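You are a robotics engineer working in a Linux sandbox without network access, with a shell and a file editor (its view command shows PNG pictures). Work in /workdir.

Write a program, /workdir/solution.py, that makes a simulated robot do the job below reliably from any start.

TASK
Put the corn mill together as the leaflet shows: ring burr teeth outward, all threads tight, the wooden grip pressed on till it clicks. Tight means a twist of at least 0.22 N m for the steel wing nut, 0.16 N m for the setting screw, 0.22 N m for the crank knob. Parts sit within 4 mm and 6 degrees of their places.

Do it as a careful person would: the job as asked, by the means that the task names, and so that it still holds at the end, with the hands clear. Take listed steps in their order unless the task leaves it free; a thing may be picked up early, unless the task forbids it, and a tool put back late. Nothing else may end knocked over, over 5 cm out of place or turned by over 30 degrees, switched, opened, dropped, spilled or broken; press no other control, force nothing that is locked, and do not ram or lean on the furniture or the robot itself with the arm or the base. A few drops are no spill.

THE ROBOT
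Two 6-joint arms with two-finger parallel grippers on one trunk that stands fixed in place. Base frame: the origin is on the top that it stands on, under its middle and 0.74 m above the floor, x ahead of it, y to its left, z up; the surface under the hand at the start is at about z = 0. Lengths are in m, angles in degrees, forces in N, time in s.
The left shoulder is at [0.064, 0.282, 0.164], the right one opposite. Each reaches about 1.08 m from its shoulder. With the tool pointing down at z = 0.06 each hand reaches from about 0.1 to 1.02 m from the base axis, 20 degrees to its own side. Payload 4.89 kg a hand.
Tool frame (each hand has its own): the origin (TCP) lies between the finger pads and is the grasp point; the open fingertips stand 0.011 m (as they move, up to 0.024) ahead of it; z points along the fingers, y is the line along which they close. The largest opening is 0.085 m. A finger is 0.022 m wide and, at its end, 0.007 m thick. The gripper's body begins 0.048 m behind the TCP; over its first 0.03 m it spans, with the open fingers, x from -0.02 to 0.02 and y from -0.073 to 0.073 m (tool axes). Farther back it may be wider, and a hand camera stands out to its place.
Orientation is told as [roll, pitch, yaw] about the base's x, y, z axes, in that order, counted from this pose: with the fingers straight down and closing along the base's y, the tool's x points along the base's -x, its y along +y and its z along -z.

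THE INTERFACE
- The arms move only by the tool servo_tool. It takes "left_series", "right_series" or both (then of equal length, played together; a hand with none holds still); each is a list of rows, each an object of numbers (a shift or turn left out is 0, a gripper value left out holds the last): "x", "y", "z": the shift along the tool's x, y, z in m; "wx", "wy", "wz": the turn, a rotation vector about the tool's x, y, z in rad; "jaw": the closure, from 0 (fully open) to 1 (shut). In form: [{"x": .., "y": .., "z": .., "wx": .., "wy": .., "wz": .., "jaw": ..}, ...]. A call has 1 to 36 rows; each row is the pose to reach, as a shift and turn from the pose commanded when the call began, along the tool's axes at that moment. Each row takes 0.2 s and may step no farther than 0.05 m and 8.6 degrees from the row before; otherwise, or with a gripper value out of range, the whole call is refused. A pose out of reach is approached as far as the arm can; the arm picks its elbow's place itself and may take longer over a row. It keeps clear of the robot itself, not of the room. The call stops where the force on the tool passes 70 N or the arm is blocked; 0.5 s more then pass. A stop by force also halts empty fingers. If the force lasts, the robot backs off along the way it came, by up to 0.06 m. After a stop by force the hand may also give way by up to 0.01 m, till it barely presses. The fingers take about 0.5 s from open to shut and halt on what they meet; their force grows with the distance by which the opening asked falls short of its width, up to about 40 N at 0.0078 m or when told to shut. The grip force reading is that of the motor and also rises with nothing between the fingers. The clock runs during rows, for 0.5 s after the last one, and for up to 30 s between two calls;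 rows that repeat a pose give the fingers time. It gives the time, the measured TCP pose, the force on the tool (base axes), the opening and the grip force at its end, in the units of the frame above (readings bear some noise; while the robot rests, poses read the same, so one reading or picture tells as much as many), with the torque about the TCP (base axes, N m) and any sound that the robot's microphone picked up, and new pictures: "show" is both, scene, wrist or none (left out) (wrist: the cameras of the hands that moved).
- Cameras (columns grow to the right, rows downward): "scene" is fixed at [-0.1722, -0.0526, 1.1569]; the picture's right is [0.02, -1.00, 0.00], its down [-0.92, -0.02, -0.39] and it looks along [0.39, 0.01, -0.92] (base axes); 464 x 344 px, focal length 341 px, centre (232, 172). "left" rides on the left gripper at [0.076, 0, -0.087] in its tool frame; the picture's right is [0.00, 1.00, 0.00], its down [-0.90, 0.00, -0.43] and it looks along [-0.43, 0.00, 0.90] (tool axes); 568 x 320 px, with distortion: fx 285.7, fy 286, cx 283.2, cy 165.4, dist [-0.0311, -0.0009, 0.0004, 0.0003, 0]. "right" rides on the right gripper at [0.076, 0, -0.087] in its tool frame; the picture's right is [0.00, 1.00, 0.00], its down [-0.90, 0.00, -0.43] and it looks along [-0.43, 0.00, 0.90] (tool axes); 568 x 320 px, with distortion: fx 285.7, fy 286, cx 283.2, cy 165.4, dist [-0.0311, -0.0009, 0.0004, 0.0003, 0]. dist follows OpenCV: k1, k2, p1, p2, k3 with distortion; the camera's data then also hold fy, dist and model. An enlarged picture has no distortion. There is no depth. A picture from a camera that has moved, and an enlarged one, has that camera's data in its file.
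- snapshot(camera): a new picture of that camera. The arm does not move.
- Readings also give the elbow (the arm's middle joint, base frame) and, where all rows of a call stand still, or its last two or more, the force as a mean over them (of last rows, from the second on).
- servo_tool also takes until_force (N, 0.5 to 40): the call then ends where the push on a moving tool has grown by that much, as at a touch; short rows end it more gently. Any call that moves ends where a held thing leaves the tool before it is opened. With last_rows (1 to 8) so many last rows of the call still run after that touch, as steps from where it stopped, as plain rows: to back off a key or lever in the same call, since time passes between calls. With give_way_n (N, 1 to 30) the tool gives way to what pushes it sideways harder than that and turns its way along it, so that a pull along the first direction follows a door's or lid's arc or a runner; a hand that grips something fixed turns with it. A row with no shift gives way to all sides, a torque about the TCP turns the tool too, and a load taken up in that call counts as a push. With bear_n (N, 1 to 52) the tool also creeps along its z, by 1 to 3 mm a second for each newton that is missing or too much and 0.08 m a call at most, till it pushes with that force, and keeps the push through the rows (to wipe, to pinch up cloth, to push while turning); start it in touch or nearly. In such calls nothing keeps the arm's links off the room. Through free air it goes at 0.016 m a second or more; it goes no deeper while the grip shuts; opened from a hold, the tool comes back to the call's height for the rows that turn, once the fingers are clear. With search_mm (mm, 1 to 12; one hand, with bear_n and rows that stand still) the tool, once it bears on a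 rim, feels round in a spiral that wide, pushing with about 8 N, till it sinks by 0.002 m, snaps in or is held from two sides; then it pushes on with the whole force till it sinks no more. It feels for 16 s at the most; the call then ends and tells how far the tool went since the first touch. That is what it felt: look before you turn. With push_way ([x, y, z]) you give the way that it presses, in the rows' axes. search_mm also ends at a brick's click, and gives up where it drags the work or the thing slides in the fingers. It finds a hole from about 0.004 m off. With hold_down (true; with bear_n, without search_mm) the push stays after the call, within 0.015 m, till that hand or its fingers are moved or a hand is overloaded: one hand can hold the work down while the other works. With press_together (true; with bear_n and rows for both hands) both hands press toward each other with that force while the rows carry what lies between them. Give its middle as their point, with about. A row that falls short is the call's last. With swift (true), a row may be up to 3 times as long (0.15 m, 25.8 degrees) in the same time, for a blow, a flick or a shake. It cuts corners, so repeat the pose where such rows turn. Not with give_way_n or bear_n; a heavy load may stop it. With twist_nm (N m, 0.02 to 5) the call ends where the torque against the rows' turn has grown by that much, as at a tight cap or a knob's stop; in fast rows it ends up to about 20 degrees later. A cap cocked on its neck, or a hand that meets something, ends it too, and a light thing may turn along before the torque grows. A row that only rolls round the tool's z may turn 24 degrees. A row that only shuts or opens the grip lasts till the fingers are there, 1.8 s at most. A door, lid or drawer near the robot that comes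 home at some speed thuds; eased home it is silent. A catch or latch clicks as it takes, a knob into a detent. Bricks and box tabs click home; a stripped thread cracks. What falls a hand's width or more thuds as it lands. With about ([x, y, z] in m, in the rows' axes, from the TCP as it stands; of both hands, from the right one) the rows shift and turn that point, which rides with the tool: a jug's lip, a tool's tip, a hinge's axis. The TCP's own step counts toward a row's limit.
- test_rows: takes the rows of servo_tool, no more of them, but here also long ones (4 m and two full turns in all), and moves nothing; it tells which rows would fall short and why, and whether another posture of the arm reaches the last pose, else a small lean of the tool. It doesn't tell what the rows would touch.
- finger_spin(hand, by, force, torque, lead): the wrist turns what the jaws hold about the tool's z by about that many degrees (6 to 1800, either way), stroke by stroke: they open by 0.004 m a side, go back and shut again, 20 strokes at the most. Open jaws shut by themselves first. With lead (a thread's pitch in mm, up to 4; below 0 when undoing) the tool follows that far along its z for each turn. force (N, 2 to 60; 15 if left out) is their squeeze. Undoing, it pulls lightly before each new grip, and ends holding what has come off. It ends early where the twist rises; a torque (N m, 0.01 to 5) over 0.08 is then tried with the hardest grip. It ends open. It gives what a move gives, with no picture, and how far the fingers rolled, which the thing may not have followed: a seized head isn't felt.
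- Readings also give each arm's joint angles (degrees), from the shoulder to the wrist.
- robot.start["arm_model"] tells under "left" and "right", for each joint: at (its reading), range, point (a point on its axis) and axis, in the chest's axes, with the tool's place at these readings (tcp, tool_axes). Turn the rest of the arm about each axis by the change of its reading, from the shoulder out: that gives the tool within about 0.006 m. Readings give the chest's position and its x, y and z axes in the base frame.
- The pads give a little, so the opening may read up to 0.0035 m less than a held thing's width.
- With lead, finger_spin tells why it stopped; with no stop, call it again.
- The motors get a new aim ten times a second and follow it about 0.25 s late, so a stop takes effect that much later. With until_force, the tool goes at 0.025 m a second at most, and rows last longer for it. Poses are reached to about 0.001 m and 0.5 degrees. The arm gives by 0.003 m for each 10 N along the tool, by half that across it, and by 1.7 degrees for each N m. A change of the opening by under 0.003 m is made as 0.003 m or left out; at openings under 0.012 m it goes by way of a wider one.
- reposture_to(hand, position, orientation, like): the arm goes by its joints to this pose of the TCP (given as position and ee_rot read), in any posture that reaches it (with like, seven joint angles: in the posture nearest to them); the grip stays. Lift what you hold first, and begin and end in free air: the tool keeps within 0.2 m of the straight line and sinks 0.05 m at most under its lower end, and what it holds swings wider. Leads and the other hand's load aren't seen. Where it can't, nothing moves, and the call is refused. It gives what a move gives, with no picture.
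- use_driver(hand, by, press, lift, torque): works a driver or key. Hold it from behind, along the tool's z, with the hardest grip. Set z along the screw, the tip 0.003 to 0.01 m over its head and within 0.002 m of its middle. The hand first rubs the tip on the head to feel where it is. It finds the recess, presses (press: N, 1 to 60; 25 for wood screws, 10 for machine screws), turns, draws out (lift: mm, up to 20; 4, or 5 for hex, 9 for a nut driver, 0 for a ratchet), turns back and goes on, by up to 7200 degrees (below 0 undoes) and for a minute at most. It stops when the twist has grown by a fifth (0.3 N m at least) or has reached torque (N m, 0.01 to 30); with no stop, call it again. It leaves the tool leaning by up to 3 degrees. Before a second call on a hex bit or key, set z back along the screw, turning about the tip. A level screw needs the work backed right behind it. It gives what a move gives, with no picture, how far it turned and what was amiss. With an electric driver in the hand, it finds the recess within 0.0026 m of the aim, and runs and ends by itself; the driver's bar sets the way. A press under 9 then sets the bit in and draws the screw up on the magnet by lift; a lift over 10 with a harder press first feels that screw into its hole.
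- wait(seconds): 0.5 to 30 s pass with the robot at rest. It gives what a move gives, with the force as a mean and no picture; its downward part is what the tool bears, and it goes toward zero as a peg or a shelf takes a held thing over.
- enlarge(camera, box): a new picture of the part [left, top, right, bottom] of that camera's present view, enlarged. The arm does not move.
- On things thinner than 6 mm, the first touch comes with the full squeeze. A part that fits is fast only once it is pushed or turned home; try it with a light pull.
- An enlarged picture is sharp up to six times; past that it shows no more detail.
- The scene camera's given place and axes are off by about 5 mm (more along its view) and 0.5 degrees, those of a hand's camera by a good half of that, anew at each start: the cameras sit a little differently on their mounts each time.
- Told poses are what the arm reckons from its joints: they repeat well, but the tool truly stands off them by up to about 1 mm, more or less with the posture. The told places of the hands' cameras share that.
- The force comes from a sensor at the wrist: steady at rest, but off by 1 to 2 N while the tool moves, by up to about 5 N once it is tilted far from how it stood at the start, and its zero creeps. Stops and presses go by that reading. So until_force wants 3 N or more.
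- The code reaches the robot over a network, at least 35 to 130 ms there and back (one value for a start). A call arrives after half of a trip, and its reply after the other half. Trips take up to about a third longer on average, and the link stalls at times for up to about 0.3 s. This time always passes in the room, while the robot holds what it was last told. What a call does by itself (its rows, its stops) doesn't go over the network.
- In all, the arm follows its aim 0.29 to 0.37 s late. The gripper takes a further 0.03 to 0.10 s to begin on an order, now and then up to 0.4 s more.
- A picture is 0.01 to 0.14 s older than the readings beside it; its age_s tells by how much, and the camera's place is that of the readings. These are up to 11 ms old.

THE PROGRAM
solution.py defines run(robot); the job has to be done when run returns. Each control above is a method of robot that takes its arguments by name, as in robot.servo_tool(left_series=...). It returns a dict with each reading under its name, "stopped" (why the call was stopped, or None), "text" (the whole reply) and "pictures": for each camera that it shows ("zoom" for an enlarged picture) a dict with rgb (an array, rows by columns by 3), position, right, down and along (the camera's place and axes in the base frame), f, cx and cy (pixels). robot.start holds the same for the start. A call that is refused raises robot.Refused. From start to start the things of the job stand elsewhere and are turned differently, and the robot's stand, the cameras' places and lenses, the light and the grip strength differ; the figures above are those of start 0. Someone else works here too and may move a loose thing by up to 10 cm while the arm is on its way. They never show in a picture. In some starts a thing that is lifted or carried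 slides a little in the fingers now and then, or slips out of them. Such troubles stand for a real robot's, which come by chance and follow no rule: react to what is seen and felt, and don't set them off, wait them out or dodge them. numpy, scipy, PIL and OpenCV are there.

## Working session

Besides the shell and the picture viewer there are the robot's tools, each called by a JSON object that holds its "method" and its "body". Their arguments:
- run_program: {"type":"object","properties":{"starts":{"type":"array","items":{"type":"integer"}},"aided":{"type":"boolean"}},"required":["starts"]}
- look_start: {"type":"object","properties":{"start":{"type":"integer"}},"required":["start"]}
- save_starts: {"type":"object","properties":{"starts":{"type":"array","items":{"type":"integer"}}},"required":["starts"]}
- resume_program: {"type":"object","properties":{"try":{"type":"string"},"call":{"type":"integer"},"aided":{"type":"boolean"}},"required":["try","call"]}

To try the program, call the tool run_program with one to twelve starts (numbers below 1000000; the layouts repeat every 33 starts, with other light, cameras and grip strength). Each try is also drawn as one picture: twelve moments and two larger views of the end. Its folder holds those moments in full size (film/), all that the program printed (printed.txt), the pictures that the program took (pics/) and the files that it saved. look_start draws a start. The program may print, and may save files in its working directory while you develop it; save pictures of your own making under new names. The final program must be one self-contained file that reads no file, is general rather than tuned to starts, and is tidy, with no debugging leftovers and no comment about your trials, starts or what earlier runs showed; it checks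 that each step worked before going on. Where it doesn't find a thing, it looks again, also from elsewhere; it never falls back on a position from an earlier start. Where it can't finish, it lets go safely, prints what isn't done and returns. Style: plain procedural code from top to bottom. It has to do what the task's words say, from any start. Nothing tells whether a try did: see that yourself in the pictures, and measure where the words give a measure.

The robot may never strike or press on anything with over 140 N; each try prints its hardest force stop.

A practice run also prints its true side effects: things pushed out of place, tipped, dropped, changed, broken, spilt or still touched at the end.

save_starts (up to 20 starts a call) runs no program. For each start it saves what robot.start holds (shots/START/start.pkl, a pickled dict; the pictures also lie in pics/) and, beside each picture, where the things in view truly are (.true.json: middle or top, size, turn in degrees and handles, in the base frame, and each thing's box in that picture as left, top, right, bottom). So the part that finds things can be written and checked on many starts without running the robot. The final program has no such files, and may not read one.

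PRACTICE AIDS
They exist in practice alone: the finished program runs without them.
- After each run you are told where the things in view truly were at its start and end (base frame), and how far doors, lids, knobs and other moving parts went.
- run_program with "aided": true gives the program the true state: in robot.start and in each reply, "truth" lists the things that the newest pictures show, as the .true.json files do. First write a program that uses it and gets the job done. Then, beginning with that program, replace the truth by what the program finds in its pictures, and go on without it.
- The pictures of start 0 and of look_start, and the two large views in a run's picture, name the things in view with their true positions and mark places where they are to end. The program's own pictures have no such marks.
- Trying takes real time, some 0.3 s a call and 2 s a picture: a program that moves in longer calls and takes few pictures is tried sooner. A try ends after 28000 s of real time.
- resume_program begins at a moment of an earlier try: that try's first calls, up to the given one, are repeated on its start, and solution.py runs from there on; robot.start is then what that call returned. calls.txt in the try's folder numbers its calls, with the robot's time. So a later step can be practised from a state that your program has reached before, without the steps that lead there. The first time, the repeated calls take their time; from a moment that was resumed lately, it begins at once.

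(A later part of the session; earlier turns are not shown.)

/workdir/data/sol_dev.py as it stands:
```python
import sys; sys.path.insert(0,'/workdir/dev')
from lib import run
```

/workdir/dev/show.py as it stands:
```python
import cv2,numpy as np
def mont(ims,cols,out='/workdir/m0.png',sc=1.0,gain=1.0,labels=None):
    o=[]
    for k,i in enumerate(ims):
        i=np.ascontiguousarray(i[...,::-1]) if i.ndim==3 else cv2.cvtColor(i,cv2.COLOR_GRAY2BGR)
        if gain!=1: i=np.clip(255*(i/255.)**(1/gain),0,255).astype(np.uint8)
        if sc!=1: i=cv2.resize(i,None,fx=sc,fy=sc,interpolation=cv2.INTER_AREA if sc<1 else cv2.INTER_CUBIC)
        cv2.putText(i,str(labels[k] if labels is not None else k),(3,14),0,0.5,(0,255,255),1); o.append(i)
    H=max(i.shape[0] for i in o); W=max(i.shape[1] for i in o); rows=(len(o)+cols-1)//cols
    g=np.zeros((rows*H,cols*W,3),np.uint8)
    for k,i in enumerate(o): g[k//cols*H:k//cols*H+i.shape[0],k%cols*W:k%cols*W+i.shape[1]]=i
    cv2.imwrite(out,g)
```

```bash
cd /workdir/dev; sed -n 1,330p s7_steps.py
```

```text
# ---------------------------------------------------------------- watching the work at the mill

def seating(carrier, pose, clear, mouth, home, slack=3.5):
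    """A part's place on its carrier, and four heights (mm) over it.

    At clear the part is free of the mill, at mouth it meets its carrier, below home it is on.
    Within slack its step is done; the hub burr and the yoke are drawn home later, by the threads.
    """
    return {"carrier": carrier, "pose": pose, "clear": clear * MM, "mouth": mouth * MM, "home": home * MM,
            "slack": slack * MM}


# in the leaflet's order
SEATS = {
    "ring": seating("mill", shift(x=-0.5 * MM), 90, 9.4, 7.5),
    "auger": seating("mill", shift(z=-89.4 * MM), 190, 164.4, 66),
    "hub": seating("auger", shift(z=100 * MM), 90, 21, 9, 9),
    "yoke": seating("mill", shift(z=50.4 * MM), 60, 25.6, 9, 9),
    "nut 1": seating("mill", STUDS[0] @ shift(z=58.2 * MM), 55, 17.8, 9),
    "nut 2": seating("mill", STUDS[1] @ shift(z=58.2 * MM), 55, 17.8, 9),
    "screw": seating("yoke", shift(z=19 * MM), 63, 27.8, 12.2),
    "crank": seating("auger", shift(z=-35.7 * MM) @ turn(X, 180), 65, 30, 4),
    "knob": seating("auger", shift(z=-49 * MM) @ turn(X, 180), 50, 16.6, 11),
    "grip": seating("crank", CRANK_PIN @ shift(z=13.5 * MM), 75, 44.5, 20, 6),
    "hopper": seating("mill", THROAT @ shift(z=34 * MM), 55, 18, 4),
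}
# how far a part that is on may have moved: mm along and degrees about its x, y and z
PLAY = {"ring": [2, 2, 3, 4, 4, 0], "auger": [0.7, 0.7, 0.7, 0.1, 0.1, 5], "hub": [2, 2, 3, 3, 3, 0],
        "yoke": [1, 1, 2, 2, 3, 1], "nut": [1, 1, 3, 2, 2, 15], "screw": [1, 1, 3, 3, 3, 15],
        "crank": [1, 1, 3, 2, 3, 8], "knob": [1, 1, 3, 3, 3, 15], "grip": [2, 3, 4, 2, 2, 0],
        "hopper": [2, 2, 3, 4, 4, 0]}
SOCKET = [box(-9, 9, -9, 9, 0, 0, hollow=True)]


def on_mill(pose):
    return state["things"]["mill"] @ pose


def in_mill(pose):
    return inverse(state["things"]["mill"]) @ pose


def seat_of(name):
    """Where a part belongs, as its carrier stands now, set square to the mill."""
    seat = in_mill(state["things"][SEATS[name]["carrier"]] @ SEATS[name]["pose"])
    return on_mill(frame(seat[:3, 3], np.round(seat[:3, 2]), seat[:3, 0]))


def loads():
    return [(shape_of(state["held"][hand][0]), load_pose(hand)) for hand in HANDS if state["held"][hand]]


def showing(name, pose):
    """The points of a part at pose that lie outside the mill's body."""
    points = apply(pose, outline_of(name, 5 * MM))
    body = [tube(-122.6, 9.4, 26)]
    return spread_out(points[distance_to(points, body, state["things"]["mill"]) > 0], 60)


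def watch(hand, points, coming=(), liking=Z):
    """Puts the hand's camera where it sees points well, clear of the other hand's coming poses."""
    coming = [*coming, aim(other(hand))]
    taken = np.vstack([all_balls(other(hand), min(postures(other(hand), pose), default=joints(other(hand)),
                                                  key=lambda angles: effort_to(other(hand), angles)), 0.06)
                       for pose in coming])
    screens = placed(["mill", "leaflet"]) + [(finger_shape(0.035), coming[0])]
    other_way = unit((coming[0] @ CAMERA)[:3, 3] - points.mean(0))
    options = viewpoints(hand, points, screens, (0.24, 0.3, 0.36), (15, 35, 55, 70))
    options.sort(key=lambda option: -option[0] - option[1] @ liking - length(np.cross(option[1], other_way)))
    if opening_of(hand) < 0.08:
        set_jaws(hand, WIDE_OPEN)
    for _, _, angles in options:
        if (ball_gaps(all_balls(hand, angles, WIDE_OPEN), taken) > 0.04
                and clearance(hand, angles, WIDE_OPEN)[0] > 0.02):
            return travel(hand, angles)
    raise Trouble(f"the {hand} hand has no place to watch from")


def mill_view(hand, target, radius):
    """A picture whose camera's place is set right by the mill that it shows."""
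    view, mill = picture(hand, target, radius), state["things"]["mill"]
    seen, share = fit([view], SHAPES["mill"], mill, [1, 1, 1, 0.1, 0.1, 0.1], placed(state["fitted"]) + loads(), 2.5)
    log('  anchor', hand, mm(inverse(mill) @ seen), round(share, 2))
    if share > 0.4:
        view["told"] = mill @ inverse(seen) @ view["told"]
    return view


def both_views(points):
    target = (points.min(0) + points.max(0)) / 2
    return [mill_view(hand, target, np.clip(length(points - target).max() + 0.02, 0.045, 0.08)) for hand in HANDS]


def see_load(hand, views, enough):
    """Fits what the hand holds to new pictures; unless enough of its edges show, also tries how it may have slid."""
    name, in_hand = state["held"][hand]
    axes = in_hand[:3, :3] ** 2
    play = np.r_[[3, 1.5, 3] @ axes, [3, 8, 3] @ axes]
    play[5] *= PERIOD[kind_of(name)] > 90
    slides = [np.eye(4), shift(z=6 * MM), shift(x=6 * MM), shift(x=-6 * MM), turn(Y, 10), turn(Y, -10)]
    slides += [turn(X, angle) for angle in (6, -6, 12, -12) if name == "hopper"]
    starts = [tool_pose(hand) @ slide @ in_hand for slide in slides]
    pose, share = fit(views, shape_of(name), starts[0], play, others_than(name), 4.0)
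    if share < enough:
        pose, share = best_fit(views, shape_of(name), starts, play, others_than(name), 4.0)
    log('load', name, mm(inverse(in_hand) @ inverse(tool_pose(hand)) @ pose), round(share, 2), 'at', mm(in_mill(pose)))
    if share < 0.4:
        raise Trouble(f"the {name} is not seen in the fingers")
    state["held"][hand] = (name, inverse(tool_pose(hand)) @ pose)


def see_part(name, views, changes=(), play=None):
    """Fits a part on the mill to new pictures, also trying these changes; tells whether it is there."""
    starts = [state["things"][name] @ change for change in (np.eye(4), *changes)]
    pose, share = best_fit(views, shape_of(name), starts, play or PLAY[kind_of(name)], others_than(name) + loads())
    log('see', name, mm(in_mill(pose)), round(share, 2))
    if share > 0.45:
        state["things"][name] = pose
    return share > 0.45


def other_turns(name):
    """The turns about its axis by which a part on the mill may differ from how it was last seen."""
    period = PERIOD[kind_of(name)]
    angles = {"crank": range(-48, 49, 4), "yoke": ()}.get(name, range(20, period, 20))
    return [turn(Z, wrap(angle, period)) for angle in angles]


def near_seat(name, pose):
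    """How high a part at pose stands over its seat, if it is in line with that."""
    offset = inverse(seat_of(name)) @ pose
    return offset[2, 3] if length(offset[:2, 3]) < 0.015 else np.inf


def sits(name):
    """Whether a part, as it was last seen, is down in its seat and square to it."""
    pose = state["things"][name]
    lean = np.degrees(np.arccos(min(1, pose[:3, 2] @ seat_of(name)[:3, 2])))
    log('sits', name, mm(inverse(seat_of(name)) @ pose), round(lean, 1))
    return near_seat(name, pose) < SEATS[name]["slack"] and lean < 6


# ---------------------------------------------------------------- putting parts on

def posture_for(name, poses, opening=0.05):
    """A posture from which the arm that fits this part passes through poses with room, the mill apart; or None."""
    hand, ignore = hand_for(name), (*HANDS, "mill", name, *state["fitted"])
    for start in sorted(postures(hand, poses[0]), key=lambda angles: effort_to(hand, angles)):
        path = [start]
        for pose in poses[1:]:
            path += [angles for angles in postures(hand, pose) if np.abs(angles - path[-1]).max() < 60]
        if len(path) == len(poses) and clearance(hand, path, opening, None, ignore).min() > 6 * MM:
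            return start


def works_at(name, poses, opening=0.05):
    return posture_for(name, poses, opening) is not None


def heights_for(name):
    return np.linspace(SEATS[name]["clear"], SEATS[name]["home"] - 0.01, 7)


def tool_for(name, in_hand, seat, height):
    """The tool's pose that has a part this high over seat; with a nearly straight wrist it is kept quite level."""
    def exact(height):
        return seat @ shift(z=height) @ inverse(in_hand)

    straight = any(abs(angles[5]) < 15 for each in (0, 0.09) for angles in postures(hand_for(name), exact(each)))
    if abs(exact(0)[2, 2]) < (0.15 if straight else 0.02):
        return levelled(exact(height), apply(seat, height * Z))
    return exact(height)


def best_turn(name, in_hand, heights, first=0.0):
    """The turn about its seat that leaves the arm room for a part held so, with the hand uppermost."""
    liking = Z + 0.02 * X - 0.05 * side_of(hand_for(name)) * Y
    options = []
    for angle in first + np.arange(0, 360, {"auger": 90, "hub": 90, "yoke": 180, "crank": 90}.get(name, 15)):
        seat = seat_of(name) @ turn(Z, angle)
        tools = [tool_for(name, in_hand, seat, height) for height in heights]
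        between_studs, down_or_away = abs(tools[0][2, 1]) > 0.99, seat[2, 0] > seat[0, 0]
        if {"ring": between_studs, "crank": down_or_away}.get(name, True):
            askew = gap(tools[0] @ in_hand, seat)[1]
            options.append((0.01 * askew - apply(tools[0], (0.04, 0, -0.2)) @ liking, angle, tools))
    for _, angle, tools in sorted(options):
        cramped = kind_of(name) in THREADS and room_around(hand_at(tools[-1], 0.04)[None], [name]) < 0
        if not cramped and works_at(name, tools):
            return turn(Z, angle)


def line_up(hand):
    """Brings the load in line with its seat, clear of the mill and turned as it will go on."""
    name, in_hand = state["held"][hand]
    state["turn"] = best_turn(name, in_hand, heights_for(name))
    if state["turn"] is None:
        raise Trouble(f"the arm has no room with the {name} as it is held")
    poses = [over_seat(hand, height) for height in heights_for(name)]
    go_to(hand, poses[0], like=posture_for(name, poses))


def over_seat(hand, height, aside=np.eye(4)):
    """The tool's pose that has its load this high over its seat."""
    name, in_hand = state["held"][hand]
    return tool_for(name, in_hand, seat_of(name) @ aside @ state["turn"], height)


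def height_of(hand):
    return (inverse(seat_of(state["held"][hand][0])) @ load_pose(hand))[2, 3]


def find_socket(hand):
    """Sees how the square socket in the face of the hub burr is turned."""
    pose = load_pose(hand)
    views = [picture(other(hand), pose[:3, 3], 0.03)]
    square, share = best_fit(views, SOCKET, [pose @ turn(Z, angle) for angle in range(0, 90, 15)],
                             [1, 1, 0.1, 0, 0, 10], reach=2.0)
    log('socket', mm(inverse(pose) @ square), round(share, 2))
    if share < 0.45:
        raise Trouble("the socket of the hub burr is not to be seen")
    state["held"][hand] = ("hub", state["held"][hand][1] @ turn(Z, heading((inverse(pose) @ square)[:3, 0])))


def offer(name, hand):
    """Brings the part just before its carrier, and sees exactly how the two stand."""
    carrier, mouth = SEATS[name]["carrier"], SEATS[name]["mouth"]
    line_up(hand)
    points = showing(name, over_seat(hand, mouth) @ state["held"][hand][1])
    watch(other(hand), points, [over_seat(hand, height) for height in (mouth, SEATS[name]["home"] - 0.01)],
          0.5 * Z - (1.5 if name == "hub" else 0.3) * seat_of(name)[:3, 2])
    see_load(hand, both_views(showing(name, load_pose(hand))), 0.9)
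    if name == "hub":
        find_socket(hand)
    if name == "hub" or not works_at(name, [over_seat(hand, height) for height in heights_for(name)]):
        line_up(hand)
    for _ in range(3):
        before = over_seat(hand, mouth + 5 * MM)
        settle(hand, before, -seat_of(name)[:3, 2])
        views = both_views(points)
        if name in ("screw", "crank", "grip") and not see_part(carrier, views):
            raise Trouble(f"the {carrier} is not where it was")
        see_load(hand, views, 0.55)
        if gap(before, over_seat(hand, mouth + 5 * MM))[0] < 1.5 * MM:
            return


def insert(hand, home, deepest=-3 * MM, force=7):
    """Pushes the load down its seat till it stops below home; where it sticks, tries a little aside."""
    spiral = [(0, 0)] + [(ring, 30 * ring + angle) for ring in (1, 2, 3) for angle in range(0, 360, 60)]
    lowest, middle, aside, tried = np.inf, np.eye(4), np.eye(4), 0
    while tried < len(spiral):
        entered = lowest < SEATS[state["held"][hand][0]]["mouth"] - 6 * MM
        probe(hand, over_seat(hand, deepest, aside), force + entered * min(tried, 9), 0.01)
        height = height_of(hand)
        log('push', mm(inverse(seat_of(state['held'][hand][0])) @ load_pose(hand)), np.round(reading(hand, 'force') @ seat_of(state['held'][hand][0])[:3, :3], 1))
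        if height < home:
            return
        if height < lowest - 1.5 * MM:
            lowest, middle, tried = height, aside, 0
        ring, angle = spiral[tried]
        aside, tried = middle @ shift(*apply(turn(Z, angle), ring * 0.7 * MM * X)), tried + 1
        probe(hand, over_seat(hand, height + 2 * MM, aside), 2 * force)
    raise Trouble(f"the {state['held'][hand][0]} does not go on")


def leave(hand, spare=14 * MM, back=0.04):
    """Lets go of the load on the mill and draws the hand back."""
    state["fitted"].add(state["held"][hand][0])
    let_go(hand, spare)
    glide(hand, aim(hand) @ shift(z=-back))


def lower_crank(crank, slack):
    """Swings the left hand round the mill's axis till the crank hangs plumb, as far as the arm has room."""
    def swung(pose, angle):
        return on_mill(turn(Z, angle) @ in_mill(pose))

    off = heading(in_mill(crank)[:3, 0])
    angles = list(takewhile(lambda angle: works_at(state["held"]["left"][0], [swung(aim("left"), angle)]),
                            np.linspace(0, -off, int(abs(off) / 2) + 2)))
    log('lower', off, angles[-1:])
    if abs(off) > slack and angles:
        follow("left", [swung(aim("left"), angle) for angle in angles], until_force=20)
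        for name in {"auger", "hub", "crank"} & set(state["things"]):
            state["things"][name] = swung(state["things"][name], angles[-1])


def fetch(name, hand):
    """Takes a part by a hold that will do to put it on; where there is none, first moves or rights the part."""
    def suits(hold):
        return best_turn(name, inverse(hold["pose"]), heights_for(name)) is not None

    kind = kind_of(name)
    for _ in range(8):
        if name not in state["things"]:
            look_for(name)
        clear_way(name)
        if name not in state["things"]:
            continue
        if not any(map(suits, HOLDS[kind])):
            raise Trouble(f"the arm has no room to put the {name} on")
        holds = all_round(name, HOLDS[kind])
        if kind in THREADS:
            holds += [hold for hold in spare_holds(name) if hold["pose"][2, 2] < 0.49]
        way = way_to_take(name, hand, holds, suits)
        if way and take(name, hand, way):
            return
        if not way and not move_aside(name):
            break
    raise Trouble(f"the {name} can't be picked up")


def put_on(name):
    """Takes a part from the table and sticks it on its carrier."""
    hand, home = hand_for(name), SEATS[name]["home"]
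    fetch(name, hand)
    offer(name, hand)
    state["clicked"] = False
    if name == "auger":
        insert(hand, home, home - 4 * MM, 10)
        probe(hand, shift(z=-3 * MM) @ aim(hand), 4)
    else:
        insert(hand, home, force=4 if name == "ring" else 7)
    if name == "crank":
        lower_crank(load_pose(hand), 25)
    if name == "grip":
        lower_crank(state["things"]["crank"], 2)
    leave(hand, back=0.08 if name == "auger" else 0.04)
```

```bash
cd /workdir/dev; sed -n 330,640p s7_steps.py
```

```text
# ---------------------------------------------------------------- bringing parts home

def press_ring():
    """Pushes the ring burr against the flange with a fingertip on either side."""
    seat = seat_of("ring")
    presses = [seat @ frame((0, 0, 0), hold["pose"][:3, 2], hold["pose"][:3, 0]) @ shift(z=-fingertip(0.065))
               for hold in turned(HOLDS["ring"], [90])]
    go_to("right", *[shift(*0.045 * seat[:3, 2]) @ press for press in presses])
    before = aim("right")
    set_jaws("right", 0.065)
    probe("right", shift(*-0.04 * seat[:3, 2]) @ before, 6, 0.008)
    glide("right", shift(*0.045 * seat[:3, 2]) @ before)
    state["things"]["ring"] = seat


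def push_auger():
    """Takes the auger, which lies half in the barrel, by its square and pushes it through the bearing."""
    def square_hold(roll):
        for hold in tilted([grasp(13.6, (0, 0, 102), -Z, X, 18)], SLANTS):
            state["turn"] = best_turn("auger", inverse(hold["pose"]), np.linspace(0.1, 0, 6), roll)
            if state["turn"] is not None:
                return hold, seat_of("auger") @ state["turn"]
        raise Trouble("the arm has no room to push the auger in")

    hold, seat = square_hold(0)
    set_jaws("right", 0.05)
    go_to("right", seat @ shift(z=0.1) @ hold["pose"])
    views = both_views(showing("auger", state["things"]["auger"]))
    if not see_part("auger", views, other_turns("auger"), [3, 2, 3, 3, 5, 12]):
        raise Trouble("the auger is not in the barrel")
    hold, seat = square_hold(wrap(heading(in_mill(state["things"]["auger"])[:3, 0]), 90))
    goal = seat @ shift(*apply(inverse(seat) @ state["things"]["auger"], 0.11 * Z) - 0.11 * Z)
    set_jaws("right", hold["opening"])
    go_to("right", goal @ shift(z=0.03) @ hold["pose"])
    glide("right", goal @ hold["pose"], 5)
    set_jaws("right", 0)
    forget("auger", state["things"]["auger"])
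    state["held"]["right"] = ("auger", inverse(hold["pose"]))
    glide("right", over_seat("right", height_of("right")), 15)
    insert("right", 1.5 * MM, force=12)
    leave("right", 0.03, 0.08)


def press_grip():
    """Pushes on the end of the wooden grip with the shut fingertips till it clicks."""
    seat = frame(seat_of("grip")[:3, 3], seat_of("grip")[:3, 2], Z)
    for yaw in (0, -20, 20):
        presses = [turn(X, yaw) @ frame((0, 0, 0), apply(turn(Y, slope), -Z), X) @ shift(x=-11 * MM, z=-fingertip(0))
                   for slope in (35, 50, 65)]
        starts = [seat @ shift(z=0.105) @ press for press in presses
                  if works_at("grip", [seat @ shift(z=height) @ press for height in (0.105, 0.07)], 0)]
        if starts:
            break
    set_jaws("left", 0)
    go_to("left", *starts)
    before = aim("left")
    for force, speed in ((25, 0.008), (40, 0.008), (40, 0.016)):
        probe("left", shift(*-0.06 * seat[:3, 2]) @ before, force, speed)
        log('press', mm(inverse(before) @ tool_pose('left')), reading('left', 'force'), state["clicked"])
        if state["clicked"]:
            break
    probe("left", before, 40)
    state["things"]["grip"] = seat
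    if not state["clicked"]:
        raise Trouble("the grip has not clicked")


# the twist (N m) that each thread needs, and the hold by which it is turned
THREADS = {"nut": (0.22, grasp(14, (0, 0, 3.5), -Z, X, 34)), "screw": (0.16, grasp(16, (0, 0, 3.7), -Z, X, 38)),
           "knob": (0.22, grasp(32.5, (3.1, 0, 5), -Z, Y, 26))}


def turning_room(name):
    """How the hand turns a part: its axis, how far (degrees) that slants, and the roll at mid stroke.

    The axis slants from the thread's no more than the arm needs for room and to keep its wrist bent.
    """
    hand, seat, hold = hand_for(name), seat_of(name), THREADS[kind_of(name)][1]
    upright = frame(seat[:3, 3], seat[:3, 2], Z) @ turn(Z, -heading(hold["pose"][:3, 0]))
    for slant, way, middle in product((0, 1, 2, 3, 6, 9, 12, 15, 18, 22, 26, 30), (1, -1),
                                      (0, 25, -25, 50, -50, 68, -68)):
        axis = turned_about(upright, apply(seat, 10 * MM * Z), Z, way * slant) @ shift(z=0.2 * slant * MM)
        rolls = middle + np.linspace(-0.55, 0.55, 9) * PERIOD[kind_of(name)]
        poses = [axis @ turn(Z, -roll) @ hold["pose"] for roll in rolls]
        if (works_at(name, [poses[4] @ shift(z=-0.035), poses[2], *poses], hold["opening"])
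                and abs(hanging_posture(hand, poses[4])[5]) > 2.8):
            return axis, slant, middle
    raise Trouble(f"the arm has no room to turn the {name}")


def twist_on(hand, axis):
    """The mean of a few readings of the torque that the hand bears about the axis."""
    twists = []
    while length(reading(hand, "force")) < 30:
        if len(twists) == 3:
            log('    twists', np.round(twists, 2), reading(hand, "force"))
            return np.mean(twists)
        call("wait", seconds=0.5)
        lever = tool_pose(hand)[:3, 3] - axis[:3, 3]
        twists.append((reading(hand, "moment") + np.cross(lever, reading(hand, "force"))) @ axis[:3, 2])
    raise Trouble("the fingers are jammed on the thread")


def turn_tight(name):
    """Turns a part down its thread, stroke by stroke, till the twist is well over what it needs."""
    hand, period, (twist, hold) = hand_for(name), PERIOD[kind_of(name)], THREADS[kind_of(name)]
    axis, slant, middle = turning_room(name)
    seat, first, last, free = seat_of(name), middle - period / 2, middle + period / 2, 0.4 * slant * MM
    log('turning', name, slant, middle)

    def at(roll, lift=0.0):
        return axis @ shift(z=lift) @ turn(Z, -roll) @ hold["pose"]

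    def arc(start, end, lift):
        rows = int(abs(end - start) / (8 if name == "knob" else 15)) + 2
        return [at(roll, lift) for roll in np.linspace(start, end, rows)]

    def stroke(roll):
        """Turns on from roll, in small steps once the twist rises; gives the roll reached and whether that is tight."""
        while roll < last and servo(hand, arc(roll, last, -1.5 * MM), twist_nm=1.5 * twist)["short"]:
            stop = -heading((inverse(axis) @ aim(hand) @ inverse(hold["pose"]))[:3, 0])
            for roll in np.arange(stop + 3, last + 9, 3):
                servo(hand, [at(roll, -MM)])
                felt = twist_on(hand, seat) - unloaded
                log('twist', round(roll), round(felt, 2), opening_of(hand))
                if felt > 1.5 * twist:
                    return roll, True
                if felt < 0.6 * twist and roll > stop + 8:
                    break
        log('stroke', opening_of(hand), reading(hand, "force"), reading(hand, "moment"))
        return max(roll, last), False

    set_jaws(hand, hold["opening"])
    if name != "knob":
        watch(other(hand), showing(name, axis), [at(middle), at(middle, 0.035), *arc(first, last, 0)])
    go_to(hand, at(middle, 0.035))
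    glide(hand, at(middle, free), 6)
    start = middle + wrap(-middle - heading((inverse(axis) @ state["things"][name])[:3, 0]), period)
    servo(hand, arc(middle, start, free) + [at(start)])
    unloaded = twist_on(hand, seat)
    for roll in [start] + [first] * (3600 // period):
        idle, across = reading(hand, "force"), aim(hand)[:3, 1]
        set_jaws(hand, 0)
        if opening_of(hand) < 2 * MM:
            raise Trouble(f"the {name} is not between the fingers")
        # where one finger presses harder than the other, the hand stands off the thread's axis
        uneven = np.clip((reading(hand, "force") - idle) @ across, -10, 10)
        log('uneven', round(uneven, 1), reading(hand, "force") - idle)
        axis = shift(*0.07 * MM * uneven * across) @ axis
        roll, tight = stroke(roll)
        if tight:
            servo(hand, [aim(hand)] * 2 + arc(roll, middle, free), [hold["opening"]])
            glide(hand, at(middle, 0.035))
            state["things"][name] = frame(seat[:3, 3], seat[:3, 2], (axis @ turn(Z, -roll))[:3, 0])
            return
        servo(hand, [at(roll, free)] * 2 + arc(roll, first, free) + [at(first)], [hold["opening"]])
    raise Trouble(f"the {name} does not get tight")


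def tighten_knob():
    """Turns the crank knob tight while the right hand keeps the auger from turning, by the hub burr's boss."""
    hold = grasp(30, (-4, 0, 20.8), apply(turn(Y, -15), -X), Z, 16)
    seat = frame(seat_of("hub")[:3, 3], seat_of("hub")[:3, 2], Z)
    set_jaws("right", hold["opening"])
    go_to("right", *[seat @ each["pose"] @ shift(z=-0.06) for each in either_way([hold])])
    above = aim("right")
    settle("right", above @ shift(z=0.01))
    glide("right", above @ shift(z=0.06), 6)
    set_jaws("right", 0)
    log('boss', opening_of('right'), reading('right', 'force'))
    if abs(opening_of("right") - hold["width"]) > 3 * MM:
        raise Trouble("the hub burr is not between the fingers")
    turn_tight("knob")
    set_jaws("right", hold["opening"])
    glide("right", above)
    watch("right", showing("crank", state["things"]["crank"]), liking=0.3 * Z + Y)


def bring_home(name):
    if name == "ring":
        press_ring()
    elif name == "auger":
        push_auger()
    elif name == "grip":
        press_grip()
    elif kind_of(name) in THREADS:
        if not is_seen(name):
            raise Trouble(f"the {name} has not stayed on")
        if name == "knob":
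            tighten_knob()
        else:
            turn_tight(name)


# ---------------------------------------------------------------- the job

def is_seen(name):
    """Fits a part on the mill to pictures from where the hands are; tells whether it is there."""
    views = both_views(showing(name, state["things"][name]))
    slides, turns = [shift(z=slide * MM) for slide in (-6, 6, 12)], other_turns(name)
    return (see_part(name, views, turns + slides)
            or see_part(name, views, [a @ b for a, b in product(slides, turns)], [3, 3, 3, 8, 8, 15]))


def look_again(name):
    """Brings both cameras to a part on the mill and fits it anew; tells whether it is there."""
    pose = state["things"][name]
    for hand in (hand_for(name), other(hand_for(name))):
        watch(hand, showing(name, pose), liking=0.5 * Z + pose[:3, 2])
    return is_seen(name)


def is_on(name):
    """Whether a part that was last on its carrier is still there."""
    pose = state["things"].get(name, state["last seen"].get(name))
    if pose is None or near_seat(name, pose) > SEATS[name]["mouth"]:
        return False
    state["things"][name] = pose
    state["fitted"].add(name)
    if not look_again(name):
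        forget(name, pose)
    return name in state["fitted"]


def free_hands():
    """After a mishap: leaves on the mill what is on, puts other loads on the table, and draws the hands back."""
    for hand in HANDS:
        state["aims"][hand] = tool_pose(hand)
        if not state["held"][hand]:
            if clearance(hand, joints(hand), opening_of(hand), ignore=HANDS)[0] < 0.01:
                set_jaws(hand, opening_of(hand) + 16 * MM)
                probe(hand, aim(hand) @ shift(z=-0.04), 20)
            continue
        name = state["held"][hand][0]
        height = near_seat(name, load_pose(hand)) if SEATS[name]["carrier"] in ("mill", *state["fitted"]) else np.inf
        if height < SEATS[name]["home"] + 5 * MM * (name == "auger"):
            leave(hand)
            continue
        if height < SEATS[name]["clear"]:
            probe(hand, shift(*(SEATS[name]["clear"] - height) * seat_of(name)[:3, 2]) @ aim(hand), 25)
        park(other(hand))
        put_aside(hand, best_way_up(name, inverse(state["held"][hand][1]), opening_of(hand))[0])
        forget(name, state["things"][name])


def fit_part(name):
    """Puts a part on, brings it home and sees that it sits; after a mishap, tries again from where things are."""
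    troubles = []
    while len(troubles) < 10:
        try:
            if troubles:
                free_hands()
            if name in loose_parts() and troubles[1:] and troubles[-1] == troubles[-2]:
                move_aside(name)
            if not is_on(name):
                if name == "grip" and not look_again("crank"):
                    raise Trouble("the crank is not to be seen")
                put_on(name)
            bring_home(name)
            if not (is_seen(name) and sits(name) or look_again(name) and sits(name)):
                raise Trouble(f"the {name} does not sit in its place")
            log('DONE', name)
            return
        except Trouble as trouble:
            log('TROUBLE', trouble)
            troubles.append(str(trouble))
            print(f"{name}, attempt {len(troubles)}: {trouble}")
    raise Trouble(f"the {name} could not be fitted")


def run(robot):
    begin(robot)
    to_do = list(SEATS)
    try:
        survey()
        log_things()
        while to_do:
            fit_part(to_do[0])
            to_do.pop(0)
    except Trouble as trouble:
        log('TROUBLE', trouble)
        print(f"Stopped, as {trouble}. Not done: {', '.join(to_do)}.")
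    with suppress(Trouble):
        free_hands()
    for hand in HANDS:
        with suppress(Trouble):
            if state["held"][hand]:
                set_down(hand, aim(hand)[2, 3])
            park(hand)
```

```bash
cd /workdir/dev; sed -n 1,200p mock.py | head -150; cat lib.py | head -120
```

```text
"""planning-only simulation on synthetic layouts: python mock.py first last [slip probability]"""
from lib import *
import lib,sys,time,traceback,builtins
LAY=pickle.load(open('/workdir/data/layouts.pkl','rb'))
REG={'hopper':(-190,-350,240,-70),'yoke':(-175,-110,220,460),'crank':(-195,-330,290,20),'grip':(-160,-470,160,-50),'hub':(0,20,290,390),'ring':(-120,-205,250,280),
     'auger':(-155,140,-50,270),'screw':(-110,80,260,475),'knob':(-150,-500,205,50),'nut 1':(-220,-260,256,200),'nut 2':(-220,-260,256,200)}
def layout(rng):
    while True:
        M=shift(rng.uniform(.305,.375),rng.uniform(-.135,.11))@turn(Z,rng.uniform(-7,7))@frame((0,0,.135),-Y,Z); T={'mill':M}
        src=LAY[rng.choice(list(LAY))]; T['leaflet']=M@inverse(src['mill'])@src['leaflet']@shift(rng.uniform(-.01,.01),rng.uniform(-.04,.04))
        src=LAY[rng.choice(list(LAY))]; T['block']=M@inverse(src['mill'])@src['block']
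        for n in ['auger']+[k for k in REG if k!='auger']:
            r=resting(kind_of(n),*WAYS_UP[kind_of(n)][0]); r=shift(*-middle_of(n,r)[0][:2])@r
            for _ in range(200):
                y0,z0,y1,z1=REG[n]; p=apply(M,np.array([-135,rng.uniform(y0,y1),rng.uniform(z0,z1)])*MM)
                yaw=rng.uniform(-12,30)+heading(M[:3,2])-heading(r[:3,2]) if n=='auger' else rng.uniform(0,360)
                P=shift(*p)@turn(Z,yaw)@r; pts=apply(P,outline_of(n))
                if (min(distance_to(pts,shape_of(k),T[k]).min() for k in T)>0.018 and min(distance_to(apply(T[k],outline_of(k)),shape_of(n),P).min() for k in T)>0.018
                    and length(pts[:,:2]).min()>.075 and min(length(pts[:,:2]-arm_base(h)[:2]).min() for h in HANDS)>.115+.05*(n=='hopper') and p[0]>.08): T[n]=P; break
            else: break
        else: return T
class Robot:
    class Refused(Exception): pass
    def __init__(s):
        s.q={'left':np.array([-1.5,2.9,0,80.9,83.8,90,-1.6]),'right':np.array([26.2,5.7,0,70.4,76.1,90,26.3])}; s.open=dict.fromkeys(HANDS,.085); s.stop=dict.fromkeys(HANDS,0); s.n=0
        s.start={**s.reply(),'pictures':{}}
    def reply(s,text='',stopped=None):
        r={'text':text,'stopped':stopped}
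        for h in HANDS:
            P=arm_frames(h,s.q[h])[0][0]
            r.update({h+'_position':P[:3,3],h+'_ee_rot':Rotation.from_matrix((P@turn(Y,180))[:3,:3]).as_euler('xyz',degrees=True),h+'_joint angles':s.q[h],h+'_grip_width':s.open[h],h+'_force':[0,0,0],h+'_moment':[0,0,0]})
        return r
    def servo_tool(s,**k):
        h='left' if 'left_series' in k else 'right'; P=arm_frames(h,s.q[h])[0][0]; s.n+=1
        for row in k[h+'_series']:
            G=P@from_steps(np.array([row[a] for a in ('x','y','z','wx','wy','wz')]))
            if 'jaw' in row: s.open[h]=max((1-row['jaw'])*.085,min(s.stop[h],s.open[h]))
            A=min(postures(h,G),key=lambda a:np.abs(a-s.q[h]).max(),default=None)
            if A is None or np.abs(A-s.q[h]).max()>60: state['short']=(h,s.q[h],A,G); return s.reply('out of reach')
            s.q[h]=A
            if state['held'][h] and 'until_force' not in k and len(k[h+'_series'])>3 and RNG.random()<SLIP:
                s.open[h]=s.stop[h]=0; return s.reply('left the tool','left the tool')
        return s.reply('','twist' if 'twist_nm' in k and RNG.random()<.4 else None)
    def reposture_to(s,hand,like,**k): s.q[hand]=np.array(like); return s.reply()
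def landed(n,P,ways):
    k=kind_of(n)
    for spread in np.arange(0.0 if len(ways)==1 else .03,.3,.002):
        r=resting(k,*ways[RNG.integers(len(ways))]); r=shift(*-middle_of(n,r)[0][:2])@r
        Q=shift(*(middle_of(n,P)[0][:2]+RNG.normal(0,spread,2)))@turn(Z,RNG.uniform(0,360))@r
        if room_around(load_balls((n,Q))[None],[n])[0]>0 and min(distance_to(apply(T,outline_of(m)),shape_of(n),Q).min() for m,T in state['things'].items() if m!=n)>0: return Q
def m_look_for(n):
    P=state['last seen'][n]; k=kind_of(n); low=apply(P,outline_of(n))[:,2].min(); tilt=np.degrees(np.arccos(np.clip(P[2,2],-1,1)))
    if low>.012: P=landed(n,P,WAYS_UP[k][:1]*2+[w for w in WAYS_UP[k] if (k,w[0]) not in(('ring',90),('screw',0))]+[(180,0)]*(k=='ring')); EV.append(f'drop {n} {np.degrees(np.arccos(P[2,2])):.0f}')
    elif all(abs(tilt-t)>3 for t,_ in WAYS_UP[k]+[(180,0)]): P=landed(n,P,[min(WAYS_UP[k],key=lambda w:abs(w[0]-tilt)-25*(w==WAYS_UP[k][0]))])
    state['things'][n]=P; clear_for(hands_near(P[:3,3])[0])
def wrap_stop(f,get):
    def g(*a):
        for h,w in get(*a): R.stop[h]=w
        return f(*a)
    return g
lib.take=wrap_stop(lib.take,lambda n,h,w:[(h,w['width'])]); lib.push_auger=wrap_stop(lib.push_auger,lambda:[('right',.0136)])
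lib.turn_tight=wrap_stop(lib.turn_tight,lambda n:[(hand_for(n),THREADS[kind_of(n)][1]['width'])]); lib.tighten_knob=wrap_stop(lib.tighten_knob,lambda:[('right',.03)])
_pg=lib.press_grip
def pg(): R.stop['left']=0; state['clicked']=True; _pg()
lib.press_grip=pg
def m_insert(hand,home,deepest=0,force=7):
    n=state['held'][hand][0]; probe(hand,over_seat(hand,home-3*MM if kind_of(n) in THREADS or home>.015 else 0),5)
    if height_of(hand)>home: raise Trouble(f'{n} insert short')
def m_set_down(hand,drop):
    probe(hand,shift(z=-apply(load_pose(hand),outline_of(state['held'][hand][0]))[:,2].min())@aim(hand),5); let_go(hand); glide(hand,aim(hand)@shift(z=-.05))
def m_socket(hand): state['held'][hand]=('hub',state['held'][hand][1]@turn(Z,RNG.uniform(0,90)))
def m_see(n,*a,**k):
    o=inverse(seat_of(n))@state['things'][n]; state['things'][n]=seat_of(n)@shift(z=o[2,3])@turn(Z,heading(o[:3,0])); return True
def m_note(n,v,l): state['things'][n]=TRUE[n]; return True
def m_log(*a):
    if a[0] in('aside','push out'): EV.append(f'{a[0]} {a[1]}')
    if a[0]=='TROUBLE' and 'slipped' not in str(a[1]): EV.append(f'!{a[1]}')
    if a[0]=='DONE': DONE.append(a[1])
    if os.environ.get('V'): builtins.print(*a)
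    if time.process_time()-T1>240: raise RuntimeError('too long')
for k,v in dict(look_for=m_look_for,insert=m_insert,set_down=m_set_down,find_socket=m_socket,note=m_note,log=m_log,picture=lambda *a:{},both_views=lambda *a:[],see_load=lambda *a:0,see_part=m_see,
    look_closely=lambda *a:True,calibrate=lambda *a:1,log_things=lambda:0).items(): setattr(lib,k,v)
def m_twist(h,a): return 0 if opening_of(h)>R.stop[h]+.003 else 1
lib.twist_on=m_twist
_route=lib.route
def m_route(h,g):
    state['goal']=(h,g)
    if state['held'][h] and os.environ.get('ROUTES'):
        with open(os.environ['ROUTES'],'ab') as f: pickle.dump({k:x for k,x in state.items() if k not in('robot','mounts','lenses')},f)
    return _route(h,g)
lib.route=m_route
def m_snap(tag=''): state['stack']=[f'{f.name}:{f.lineno}' for f in traceback.extract_stack()[2:-2]]; SN.append((tag,0,pickle.dumps({k:x for k,x in state.items() if k not in('robot','mounts','lenses')})))
lib.snap=m_snap
SLIP=float(sys.argv[3]) if sys.argv[3:] else 0
for seed in (range(int(sys.argv[1]),int(sys.argv[2])) if sys.argv[2]!='-' else map(int,sys.argv[1].split(','))):
    RNG=np.random.default_rng(seed); TRUE=layout(RNG); R=Robot(); EV=[]; DONE=[]; SN=[]; T1=time.process_time()
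    try: lib._run(R)
    except Exception as e: EV.append('CRASH '+(str(e) if 'too long' in str(e) else traceback.format_exc()[-500:]))
    if SN: os.makedirs(f'/workdir/runs/mock/{seed}',exist_ok=True); pickle.dump(SN,open(f'/workdir/runs/mock/{seed}/snaps.pkl','wb'))
    from itertools import groupby
    ev=[k+(f' x{n}' if n>1 else '') for k,g in groupby(EV) for n in [len(list(g))]]
    builtins.print(seed,'OK' if len(DONE)==11 else 'FAIL '+list(SEATS)[len(DONE)],TRUE['mill'][:2,3].round(2),f'{time.process_time()-T1:.0f}s','; '.join(ev)[:900],flush=True)
"""dev: loads the source pieces into one namespace"""
import glob,os,pickle
for _f in sorted(glob.glob('/workdir/dev/s[0-9]*_*.py')): exec(compile(open(_f).read(),_f,'exec'),globals())
from show import mont
np.set_printoptions(precision=4,suppress=True,linewidth=200)
def old_views(name):
    M={h:{'error':np.eye(4)} for h in HANDS}; out=[]
    for v in pickle.load(open(f'/workdir/data/{name}.pkl','rb')):
        T=frame(v['position'],v['along'],v['right']); tool=shift(*v['tool'][0]); tool[:3,:3]=v['tool'][1]
        out.append(dict(rgb=v['rgb'],told=T,f=v['f'],centre=np.array([v['cx'],v['cy']])-0.5,mount=M[v['hand']],maps={},fingers=[],tag=v['tag'],hand=v['hand'],tool=tool,truth=v['truth']))
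    return out,M
def overlay(view,things,others=(),sc=1,gain=1.3):
    im=np.clip(255*(view['rgb']/255.)**(1/gain),0,255).astype(np.uint8)
    im=cv2.resize(im,None,fx=sc,fy=sc,interpolation=cv2.INTER_CUBIC)
    for k,(shape,pose) in enumerate(things):
        _,px,_=visible_edges(view,shape,pose,list(others)+[t for j,t in enumerate(things) if j!=k])
        for u in (px+0.5)*sc-0.5:
            x,y=int(round(u[0])),int(round(u[1])); im[y:y+1+(sc>1),x:x+1+(sc>1)]=(0,0,255) if k%2==0 else (255,0,255)
    return im
def geofit(views,make,g,pose,play,mounts=(),fixed=(),others=(),widths=(2,1.5,1,0.7,0.5,0.4,0.3,0.3),prior=2.0):
    g=dict(g); names=[n for n in g if n not in fixed]
    play=np.r_[play,[3,3,3,.4,.4,.4]*len(mounts)]
    stiff=np.r_[(np.maximum(play,1e-4)*np.resize([MM]*3+[np.pi/180]*3,len(play)))**-2,np.ones(len(names))/prior**2]
    for width in widths:
        terms=[]
        for v in views:
            eye=camera_pose(v)[:3,3]; ps=pixel_size(v,pose[:3,3]); sp=2.5*ps; le=apply(inverse(pose),eye); shape=make(**g)
            P,D=edge_points(shape,le,sp); W=apply(pose,P); px=project(v,W)
            keep=in_picture(v,px)&~hidden(W,eye,[(shape,pose),*others,*v['fingers']])
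            if keep.sum()<3: continue
            al=unit(project(v,apply(pose,P+1e-4*D))-px); nr=(al[:,::-1]*[1,-1])[keep]; px=px[keep]
            sl=[project(v,apply(n,P[keep])) for n in small_motions(pose)]
            for m in mounts: sl+=[project(v,W[keep],n) if m is v['mount'] else px for n in small_motions(camera_pose(v))]
            for n in names:
                for e in (1e-5,-1e-5):
                    P2,_=edge_points(make(**{**g,n:g[n]+e}),le,sp)
                    if len(P2)==len(P) and np.abs(P2-P).max()<1e-6: break
                else: P2=P
                sl.append(px+(project(v,apply(pose,P2[keep]))-px)*np.sign(e))
            J=((np.array(sl)-px)*nr).sum(2).T/1e-5; spread=max(width*MM/ps,0.8)
            terms.append((J,spread,*edge_candidates(v,px,nr,2*spread)))
        step=np.zeros(len(stiff))
        for _ in range(8):
            A=np.diag(stiff); b=0*stiff; res=[]
            for J,spread,off,w in terms:
                w=w*np.exp(-0.5*((off-(J@step)[:,None])/spread)**2); tot=w.sum(1); tg=(w*off).sum(1)/(tot+1e-9); tr=tot/(tot+.15)/(2*spread)**2
                A+=J.T@(J*tr[:,None]); b+=J.T@(tr*tg); res.append(round(float((tot/(tot+.15)*1.15).mean()),2))
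            step=np.linalg.solve(A,b)
        pose=pose@from_steps(step[:6])
        for i,m in enumerate(mounts): m['error']=m['error']@from_steps(step[6+6*i:12+6*i])
        for n,d in zip(names,step[len(play):]): g[n]+=d
    print({n:round(float(x),2) for n,x in g.items()}); print('found',res,'at',pose[:3,3],'x',pose[:3,0],'z',pose[:3,2])
    for m in mounts: s=to_steps(m['error']); print('mount',np.round(s[:3]*1000,2),np.round(np.degrees(s[3:]),3))
    return g,pose
SHORT={'ring burr':'ring','mill auger':'auger','hub burr':'hub','mill yoke':'yoke','corn mill crank':'crank','corn hopper':'hopper','setting screw':'screw','crank knob':'knob','leaflet':'leaflet','steel wing nut':'nut','crank grip':'grip','screw block':'block'}
LOG=[]; LIVE=[]; TRUTH={}; NCALL=[0]
_picture=picture; _call=call
class Spy:
    def __init__(s,robot): s.r=robot; s.start=robot.start; s.Refused=robot.Refused
    def __getattr__(s,control): return lambda **k: spied(s.r,control,**k)
def spied(robot,control,**k):
    if time.time()-T0>LIMIT[0]: raise RuntimeError('dev time limit')
    r=getattr(robot,control)(**k); NCALL[0]+=1
    ex=[l for l in r['text'].split('\n') if not l.startswith(('left_','right_','chest','time_s','stops so far','hardest press')) and 'joints allow' not in l and 'times; it has' not in l and 'as much as was asked' not in l and 'torque grew' not in l]
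    F=max([length(r[h+'_force']) for h in HANDS if h+'_force' in r],default=0)
    if F>28: ex.append(f"force {F:.0f} {[r.get(h+'_force') for h in HANDS]} {[r.get(h+'_position') for h in HANDS]} {[r.get(h+'_grip_width') for h in HANDS]}")
    if ex: log('  call',NCALL[0],control,{a:b for a,b in k.items() if not isinstance(b,list)},ex)
    return r
import time; T0=time.time(); LIMIT=[4200]
def log(*a):
    if 'robot' not in state: return print(*a) if os.environ.get('V') else None
    if a[0] in('DONE','TROUBLE','found'): a=(*a,f"wall {time.time()-T0:.0f} cpu {time.process_time():.0f} MB {__import__('resource').getrusage(0).ru_maxrss//1024} robot {state['readings'].get('time_s',0):.0f}")
    with open('log.txt','a') as f: print(f"[{NCALL[0]} {state['readings'].get('time_s',0):.0f}s]",*a,file=f)
def picture(hand,target,radius):
    v=_picture(hand,target,radius); v['id']=NCALL[0]
    tr=state['readings'].get('truth'); v['truth']=tr
    for t in tr or []: TRUTH[(SHORT.get(t['name'],t['name']),tuple(t['centre']))]=t
    LIVE.append((v,{'hand':hand,'error':v['mount']['error'].copy(),'things':dict(state['things']),'held':dict(state['held']),'fitted':set(state['fitted']),'tool':tool_pose(hand),'joints':{h:joints(h) for h in HANDS}}))
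    dump(2)
    return v
def dump(keep=0):
    while len(LIVE)>keep:
        v,ex=LIVE.pop(0)
        with open('views2.pkl','ab') as f: pickle.dump({**{k:x for k,x in v.items() if k not in('maps','mount','rgb')},'png':cv2.imencode('.png',v['rgb'])[1],**ex},f)
def load(path,fresh=False):
    M={h:{'error':np.eye(4)} for h in HANDS}
    if '/' not in path:
        L=[]; T={}
        with open(f'/workdir/runs/{path}/views2.pkl','rb') as f:
            while f.peek(1): L.append(pickle.load(f))
    else: L,T=pickle.load(open(path,'rb'))
    for v in L: v.update(rgb=cv2.imdecode(v['png'],1),maps={},mount=M[v['hand']] if fresh else {'error':v['error']})
    return L,T,M
def edit(f,*pairs):
    s=open('/workdir/dev/'+f).read()
    for a,b in pairs:
        assert s.count(a)>=1,(f,a); s=s.replace(a,b)
    open('/workdir/dev/'+f,'w').write(s)
def swap(f,start,end,new):
    s=open('/workdir/dev/'+f).read(); a=s.index(start); b=s.index(end,a+1) if end else len(s); open('/workdir/dev/'+f,'w').write(s[:a]+new+s[b:])
def mm(T):
    s=to_steps(T); return f"({s[0]*1e3:.2f} {s[1]*1e3:.2f} {s[2]*1e3:.2f} | {np.degrees(s[3]):.2f} {np.degrees(s[4]):.2f} {np.degrees(s[5]):.2f})"
MID={'auger':(0,0,27.7),'grip':(0,0,35.5),'screw':(0,0,-4),'crank':(-46.5,0,30),'ring':(0,0,4.6),'hub':(0,0,14.5),'yoke':(0,0,9.5),'nut':(0,0,9),'knob':(0,0,10),'hopper':(0,0,45),'block':(0,0,18),'leaflet':(0,0,133)}
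def check_things():
    out=[]
    for n in THINGS[1:]:
        if n not in state['things']: out.append(n+' MISSING'); continue
        k=kind_of(n); c=apply(state['things'][n],np.array(MID[k])*MM)
        e=min([length(c[:2]-t['centre'][:2])*1e3 for (kk,_),t in TRUTH.items() if kk==k],default=-1); out.append(f'{k[:3]} {e:.0f}')
    log('found',' '.join(out))
log_things=check_things
def save(tag):
    """checkpoint: resume at the logged call number"""
    call('wait',seconds=0.5)
    for m in state['mounts'].values():
        for v in m['views']: v['maps']={}
    os.makedirs('/workdir/data/ck',exist_ok=True)
    pickle.dump(({k:x for k,x in state.items() if k!='robot'},NCALL[0]),open(f"/workdir/data/ck/{tag}.pkl",'wb')); log('CHECKPOINT',tag,os.getcwd(),NCALL[0])
def restore(robot,tag):
    s,NCALL[0]=pickle.load(open(f'/workdir/data/ck/{tag}.pkl','rb')); state.update(s,robot=robot); state['readings'].update(robot.start); warnings.filterwarnings('ignore')
```

```bash
cd /workdir; for s in 28 30; do echo == $s; cat runs/041_start$s/printed.txt | tail -20; grep -n -i -E "stop|force" runs/041_start$s/calls.txt | head -20; wc -l runs/041_start$s/calls.txt; done; ls runs/041_start30
```

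```text
== 28
nut 2, attempt 1: the nut 2 does not get tight
950 runs/041_start28/calls.txt
== 30
auger, attempt 1: stopped in row 22 (right hand): the force on the tool passed its limit at 73 N (the readings are from after the stop); the commanded pose is now the measured one
828 runs/041_start30/calls.txt
calls.txt
film
film.png
pics
printed.txt
solution.py
```

```bash
cd /workdir/dev; sed -n 120,200p lib.py; (OMP_NUM_THREADS=1 timeout 550 python mock.py 0 12 > /tmp/mockA.txt 2>&1 &  OMP_NUM_THREADS=1 timeout 550 python mock.py 100 108 0.008 > /tmp/mockB.txt 2>&1; wait); cat /tmp/mockA.txt /tmp/mockB.txt | cut -c1-400
```

```text
    s,NCALL[0]=pickle.load(open(f'/workdir/data/ck/{tag}.pkl','rb')); state.update(s,robot=robot); state['readings'].update(robot.start); warnings.filterwarnings('ignore')
    log('resumed',[mm(inverse(aim(h))@tool_pose(h)) for h in HANDS])
def truth_in_mill(*kinds):
    for t in state['readings'].get('truth') or []:
        if SHORT[t['name']] in kinds: log('   truth',SHORT[t['name']],np.round(apply(inverse(state['things']['mill']),t['centre'])*1e3,1),t['yaw'],t['tilt'])
def log_truth(name):
    for t in state['readings'].get('truth') or []:
        if SHORT[t['name']]==kind_of(name): log('   truth',name,t['centre'],t['yaw'],t['tilt'])
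def spy(h,target,r=0.08,*kinds):
    v=picture(h,target,r); truth_in_mill(*kinds); return v
SNAPS=[]
def snap(tag=''):
    SNAPS.append((tag,NCALL[0],pickle.dumps({**{k:x for k,x in state.items() if k not in('robot','mounts','lenses','readings')},'readings':{k:x for k,x in state['readings'].items() if k!='pictures'}})))
    pickle.dump(SNAPS,open('snaps.pkl','wb'))
def unsnap(run,i=-1):
    S=pickle.load(open(f'/workdir/runs/{run}/snaps.pkl','rb')); state.update(pickle.loads(S[i][2])); warnings.filterwarnings('ignore'); return [s[:2] for s in S]
_init=Trouble.__init__
def _ti(self,*a):
    _init(self,*a)
    if 'robot' in state: snap(str(a[0]))
Trouble.__init__=_ti
def why(hand,angles,opening=None,load='held'):
    opening=opening_of(hand) if opening is None else opening; load=state['held'][hand] if load=='held' else load
    tools,arm=arm_frames(hand,angles); end=placed_balls(tools,np.vstack([hand_balls(opening),load_balls(load)])); moving=np.concatenate([arm[:,2:],end],1)
    r={'self1':ball_gaps(moving[:,16:],arm[:,:12])[0]-.015,'self2':ball_gaps(end,arm[:,12:17])[0]-.015,'mast':ball_gaps(moving,MAST)[0]-.015,'floor':(moving[...,2]-moving[...,3]).min(),
       'other':ball_gaps(moving[0],all_balls(other(hand),joints(other(hand)),opening_of(other(hand))))-.035}
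    for n in state['things']: r[n]=room_around(moving[:,2:],[m for m in state['things'] if m!=n])[0]
    r['under']=10*room_around(arm[:,2:4]+[0,0,0,.02])[0]
    return ' '.join(f'{k} {v*1e3:.0f}' for k,v in sorted(r.items(),key=lambda kv:kv[1])[:3])

_see_part=see_part; _see_load=see_load
def see_part(name,*a,**k):
    r=_see_part(name,*a,**k); truth_in_mill(kind_of(name)); return r
def see_load(hand,*a):
    truth_in_mill(kind_of(state['held'][hand][0])); return _see_load(hand,*a)
_run=run
def run(robot):
    import traceback
    try: _run(Spy(robot))
    except Exception: log('CRASH',traceback.format_exc())
    finally: dump()
def print(*a,**k):
    import builtins
    if 'robot' not in state or 'file' in k: builtins.print(*a,**k)

def pics(run):
    """views rebuilt from the pictures of a clean run"""
    import json
    M={h:{'error':np.eye(4),'views':[]} for h in HANDS}; out=[]
    calls=[int(l.split()[0]) for l in open(f'/workdir/runs/{run}/calls.txt') if 'enlarge' in l]
    for f,n in zip(sorted(glob.glob(f'/workdir/runs/{run}/pics/*_zoom.json'),key=lambda f:int(os.path.basename(f).split('_')[0])),calls):
        j=json.load(open(f)); T=frame(j['position'],j['along'],j['right']); tool=T@inverse(CAMERA)
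        out.append(dict(rgb=cv2.imread(f[:-4]+'png')[...,::-1].copy(),told=T,f=j['f'],centre=np.array([j['cx'],j['cy']])-.5,mount={'error':np.eye(4)},maps={},robot=MAST,fingers=[(finger_shape(.085),tool)],tool=tool,id=n,file=os.path.basename(f)[:-5]))
    return out
0 OK [ 0.35 -0.07] 46s aside yoke; aside grip; aside hopper
1 OK [0.34 0.1 ] 35s aside screw; aside nut 2; aside hopper
2 OK [ 0.32 -0.06] 39s aside hopper; aside grip
3 OK [ 0.31 -0.08] 39s aside auger x2; aside screw; aside hopper
4 OK [ 0.37 -0.01] 33s aside auger; aside knob; aside hopper
5 OK [0.36 0.06] 38s aside nut 2; aside hopper
6 OK [ 0.34 -0.05] 42s aside auger; aside hub; aside knob; aside hopper
7 OK [0.35 0.08] 37s aside hopper; aside auger
8 OK [0.33 0.11] 32s aside hopper; aside grip
9 OK [ 0.37 -0.06] 36s aside hopper; aside grip
10 OK [ 0.37 -0.08] 32s aside knob; aside grip
11 OK [ 0.31 -0.01] 41s aside yoke; aside hopper; !the right hand has met something; aside grip
100 OK [0.36 0.01] 35s aside screw; aside knob; aside hopper
101 OK [ 0.37 -0.05] 31s aside yoke; aside hopper
102 OK [0.32 0.01] 34s aside hopper
103 OK [ 0.33 -0.08] 33s aside hopper
104 OK [0.36 0.03] 40s aside hopper; aside knob; aside grip; drop grip 90; aside grip
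105 OK [0.35 0.11] 56s aside yoke; aside ring; drop yoke 180; aside yoke; drop yoke 0; drop yoke 104; aside yoke; drop nut 2 0; aside screw; drop screw 106; aside hopper; aside crank; drop crank 0; aside crank; drop crank 0
106 OK [ 0.37 -0.13] 48s aside grip; aside hopper; drop hopper 64
107 OK [ 0.35 -0.02] 48s aside hub; drop ring nan; !the right hand has met something; drop nut 2 119; aside crank; aside nut 2; aside hopper; drop crank 0
```

```bash
cd /workdir; cp data/sol_dev.py solution.py
```

```text
(no output)
```

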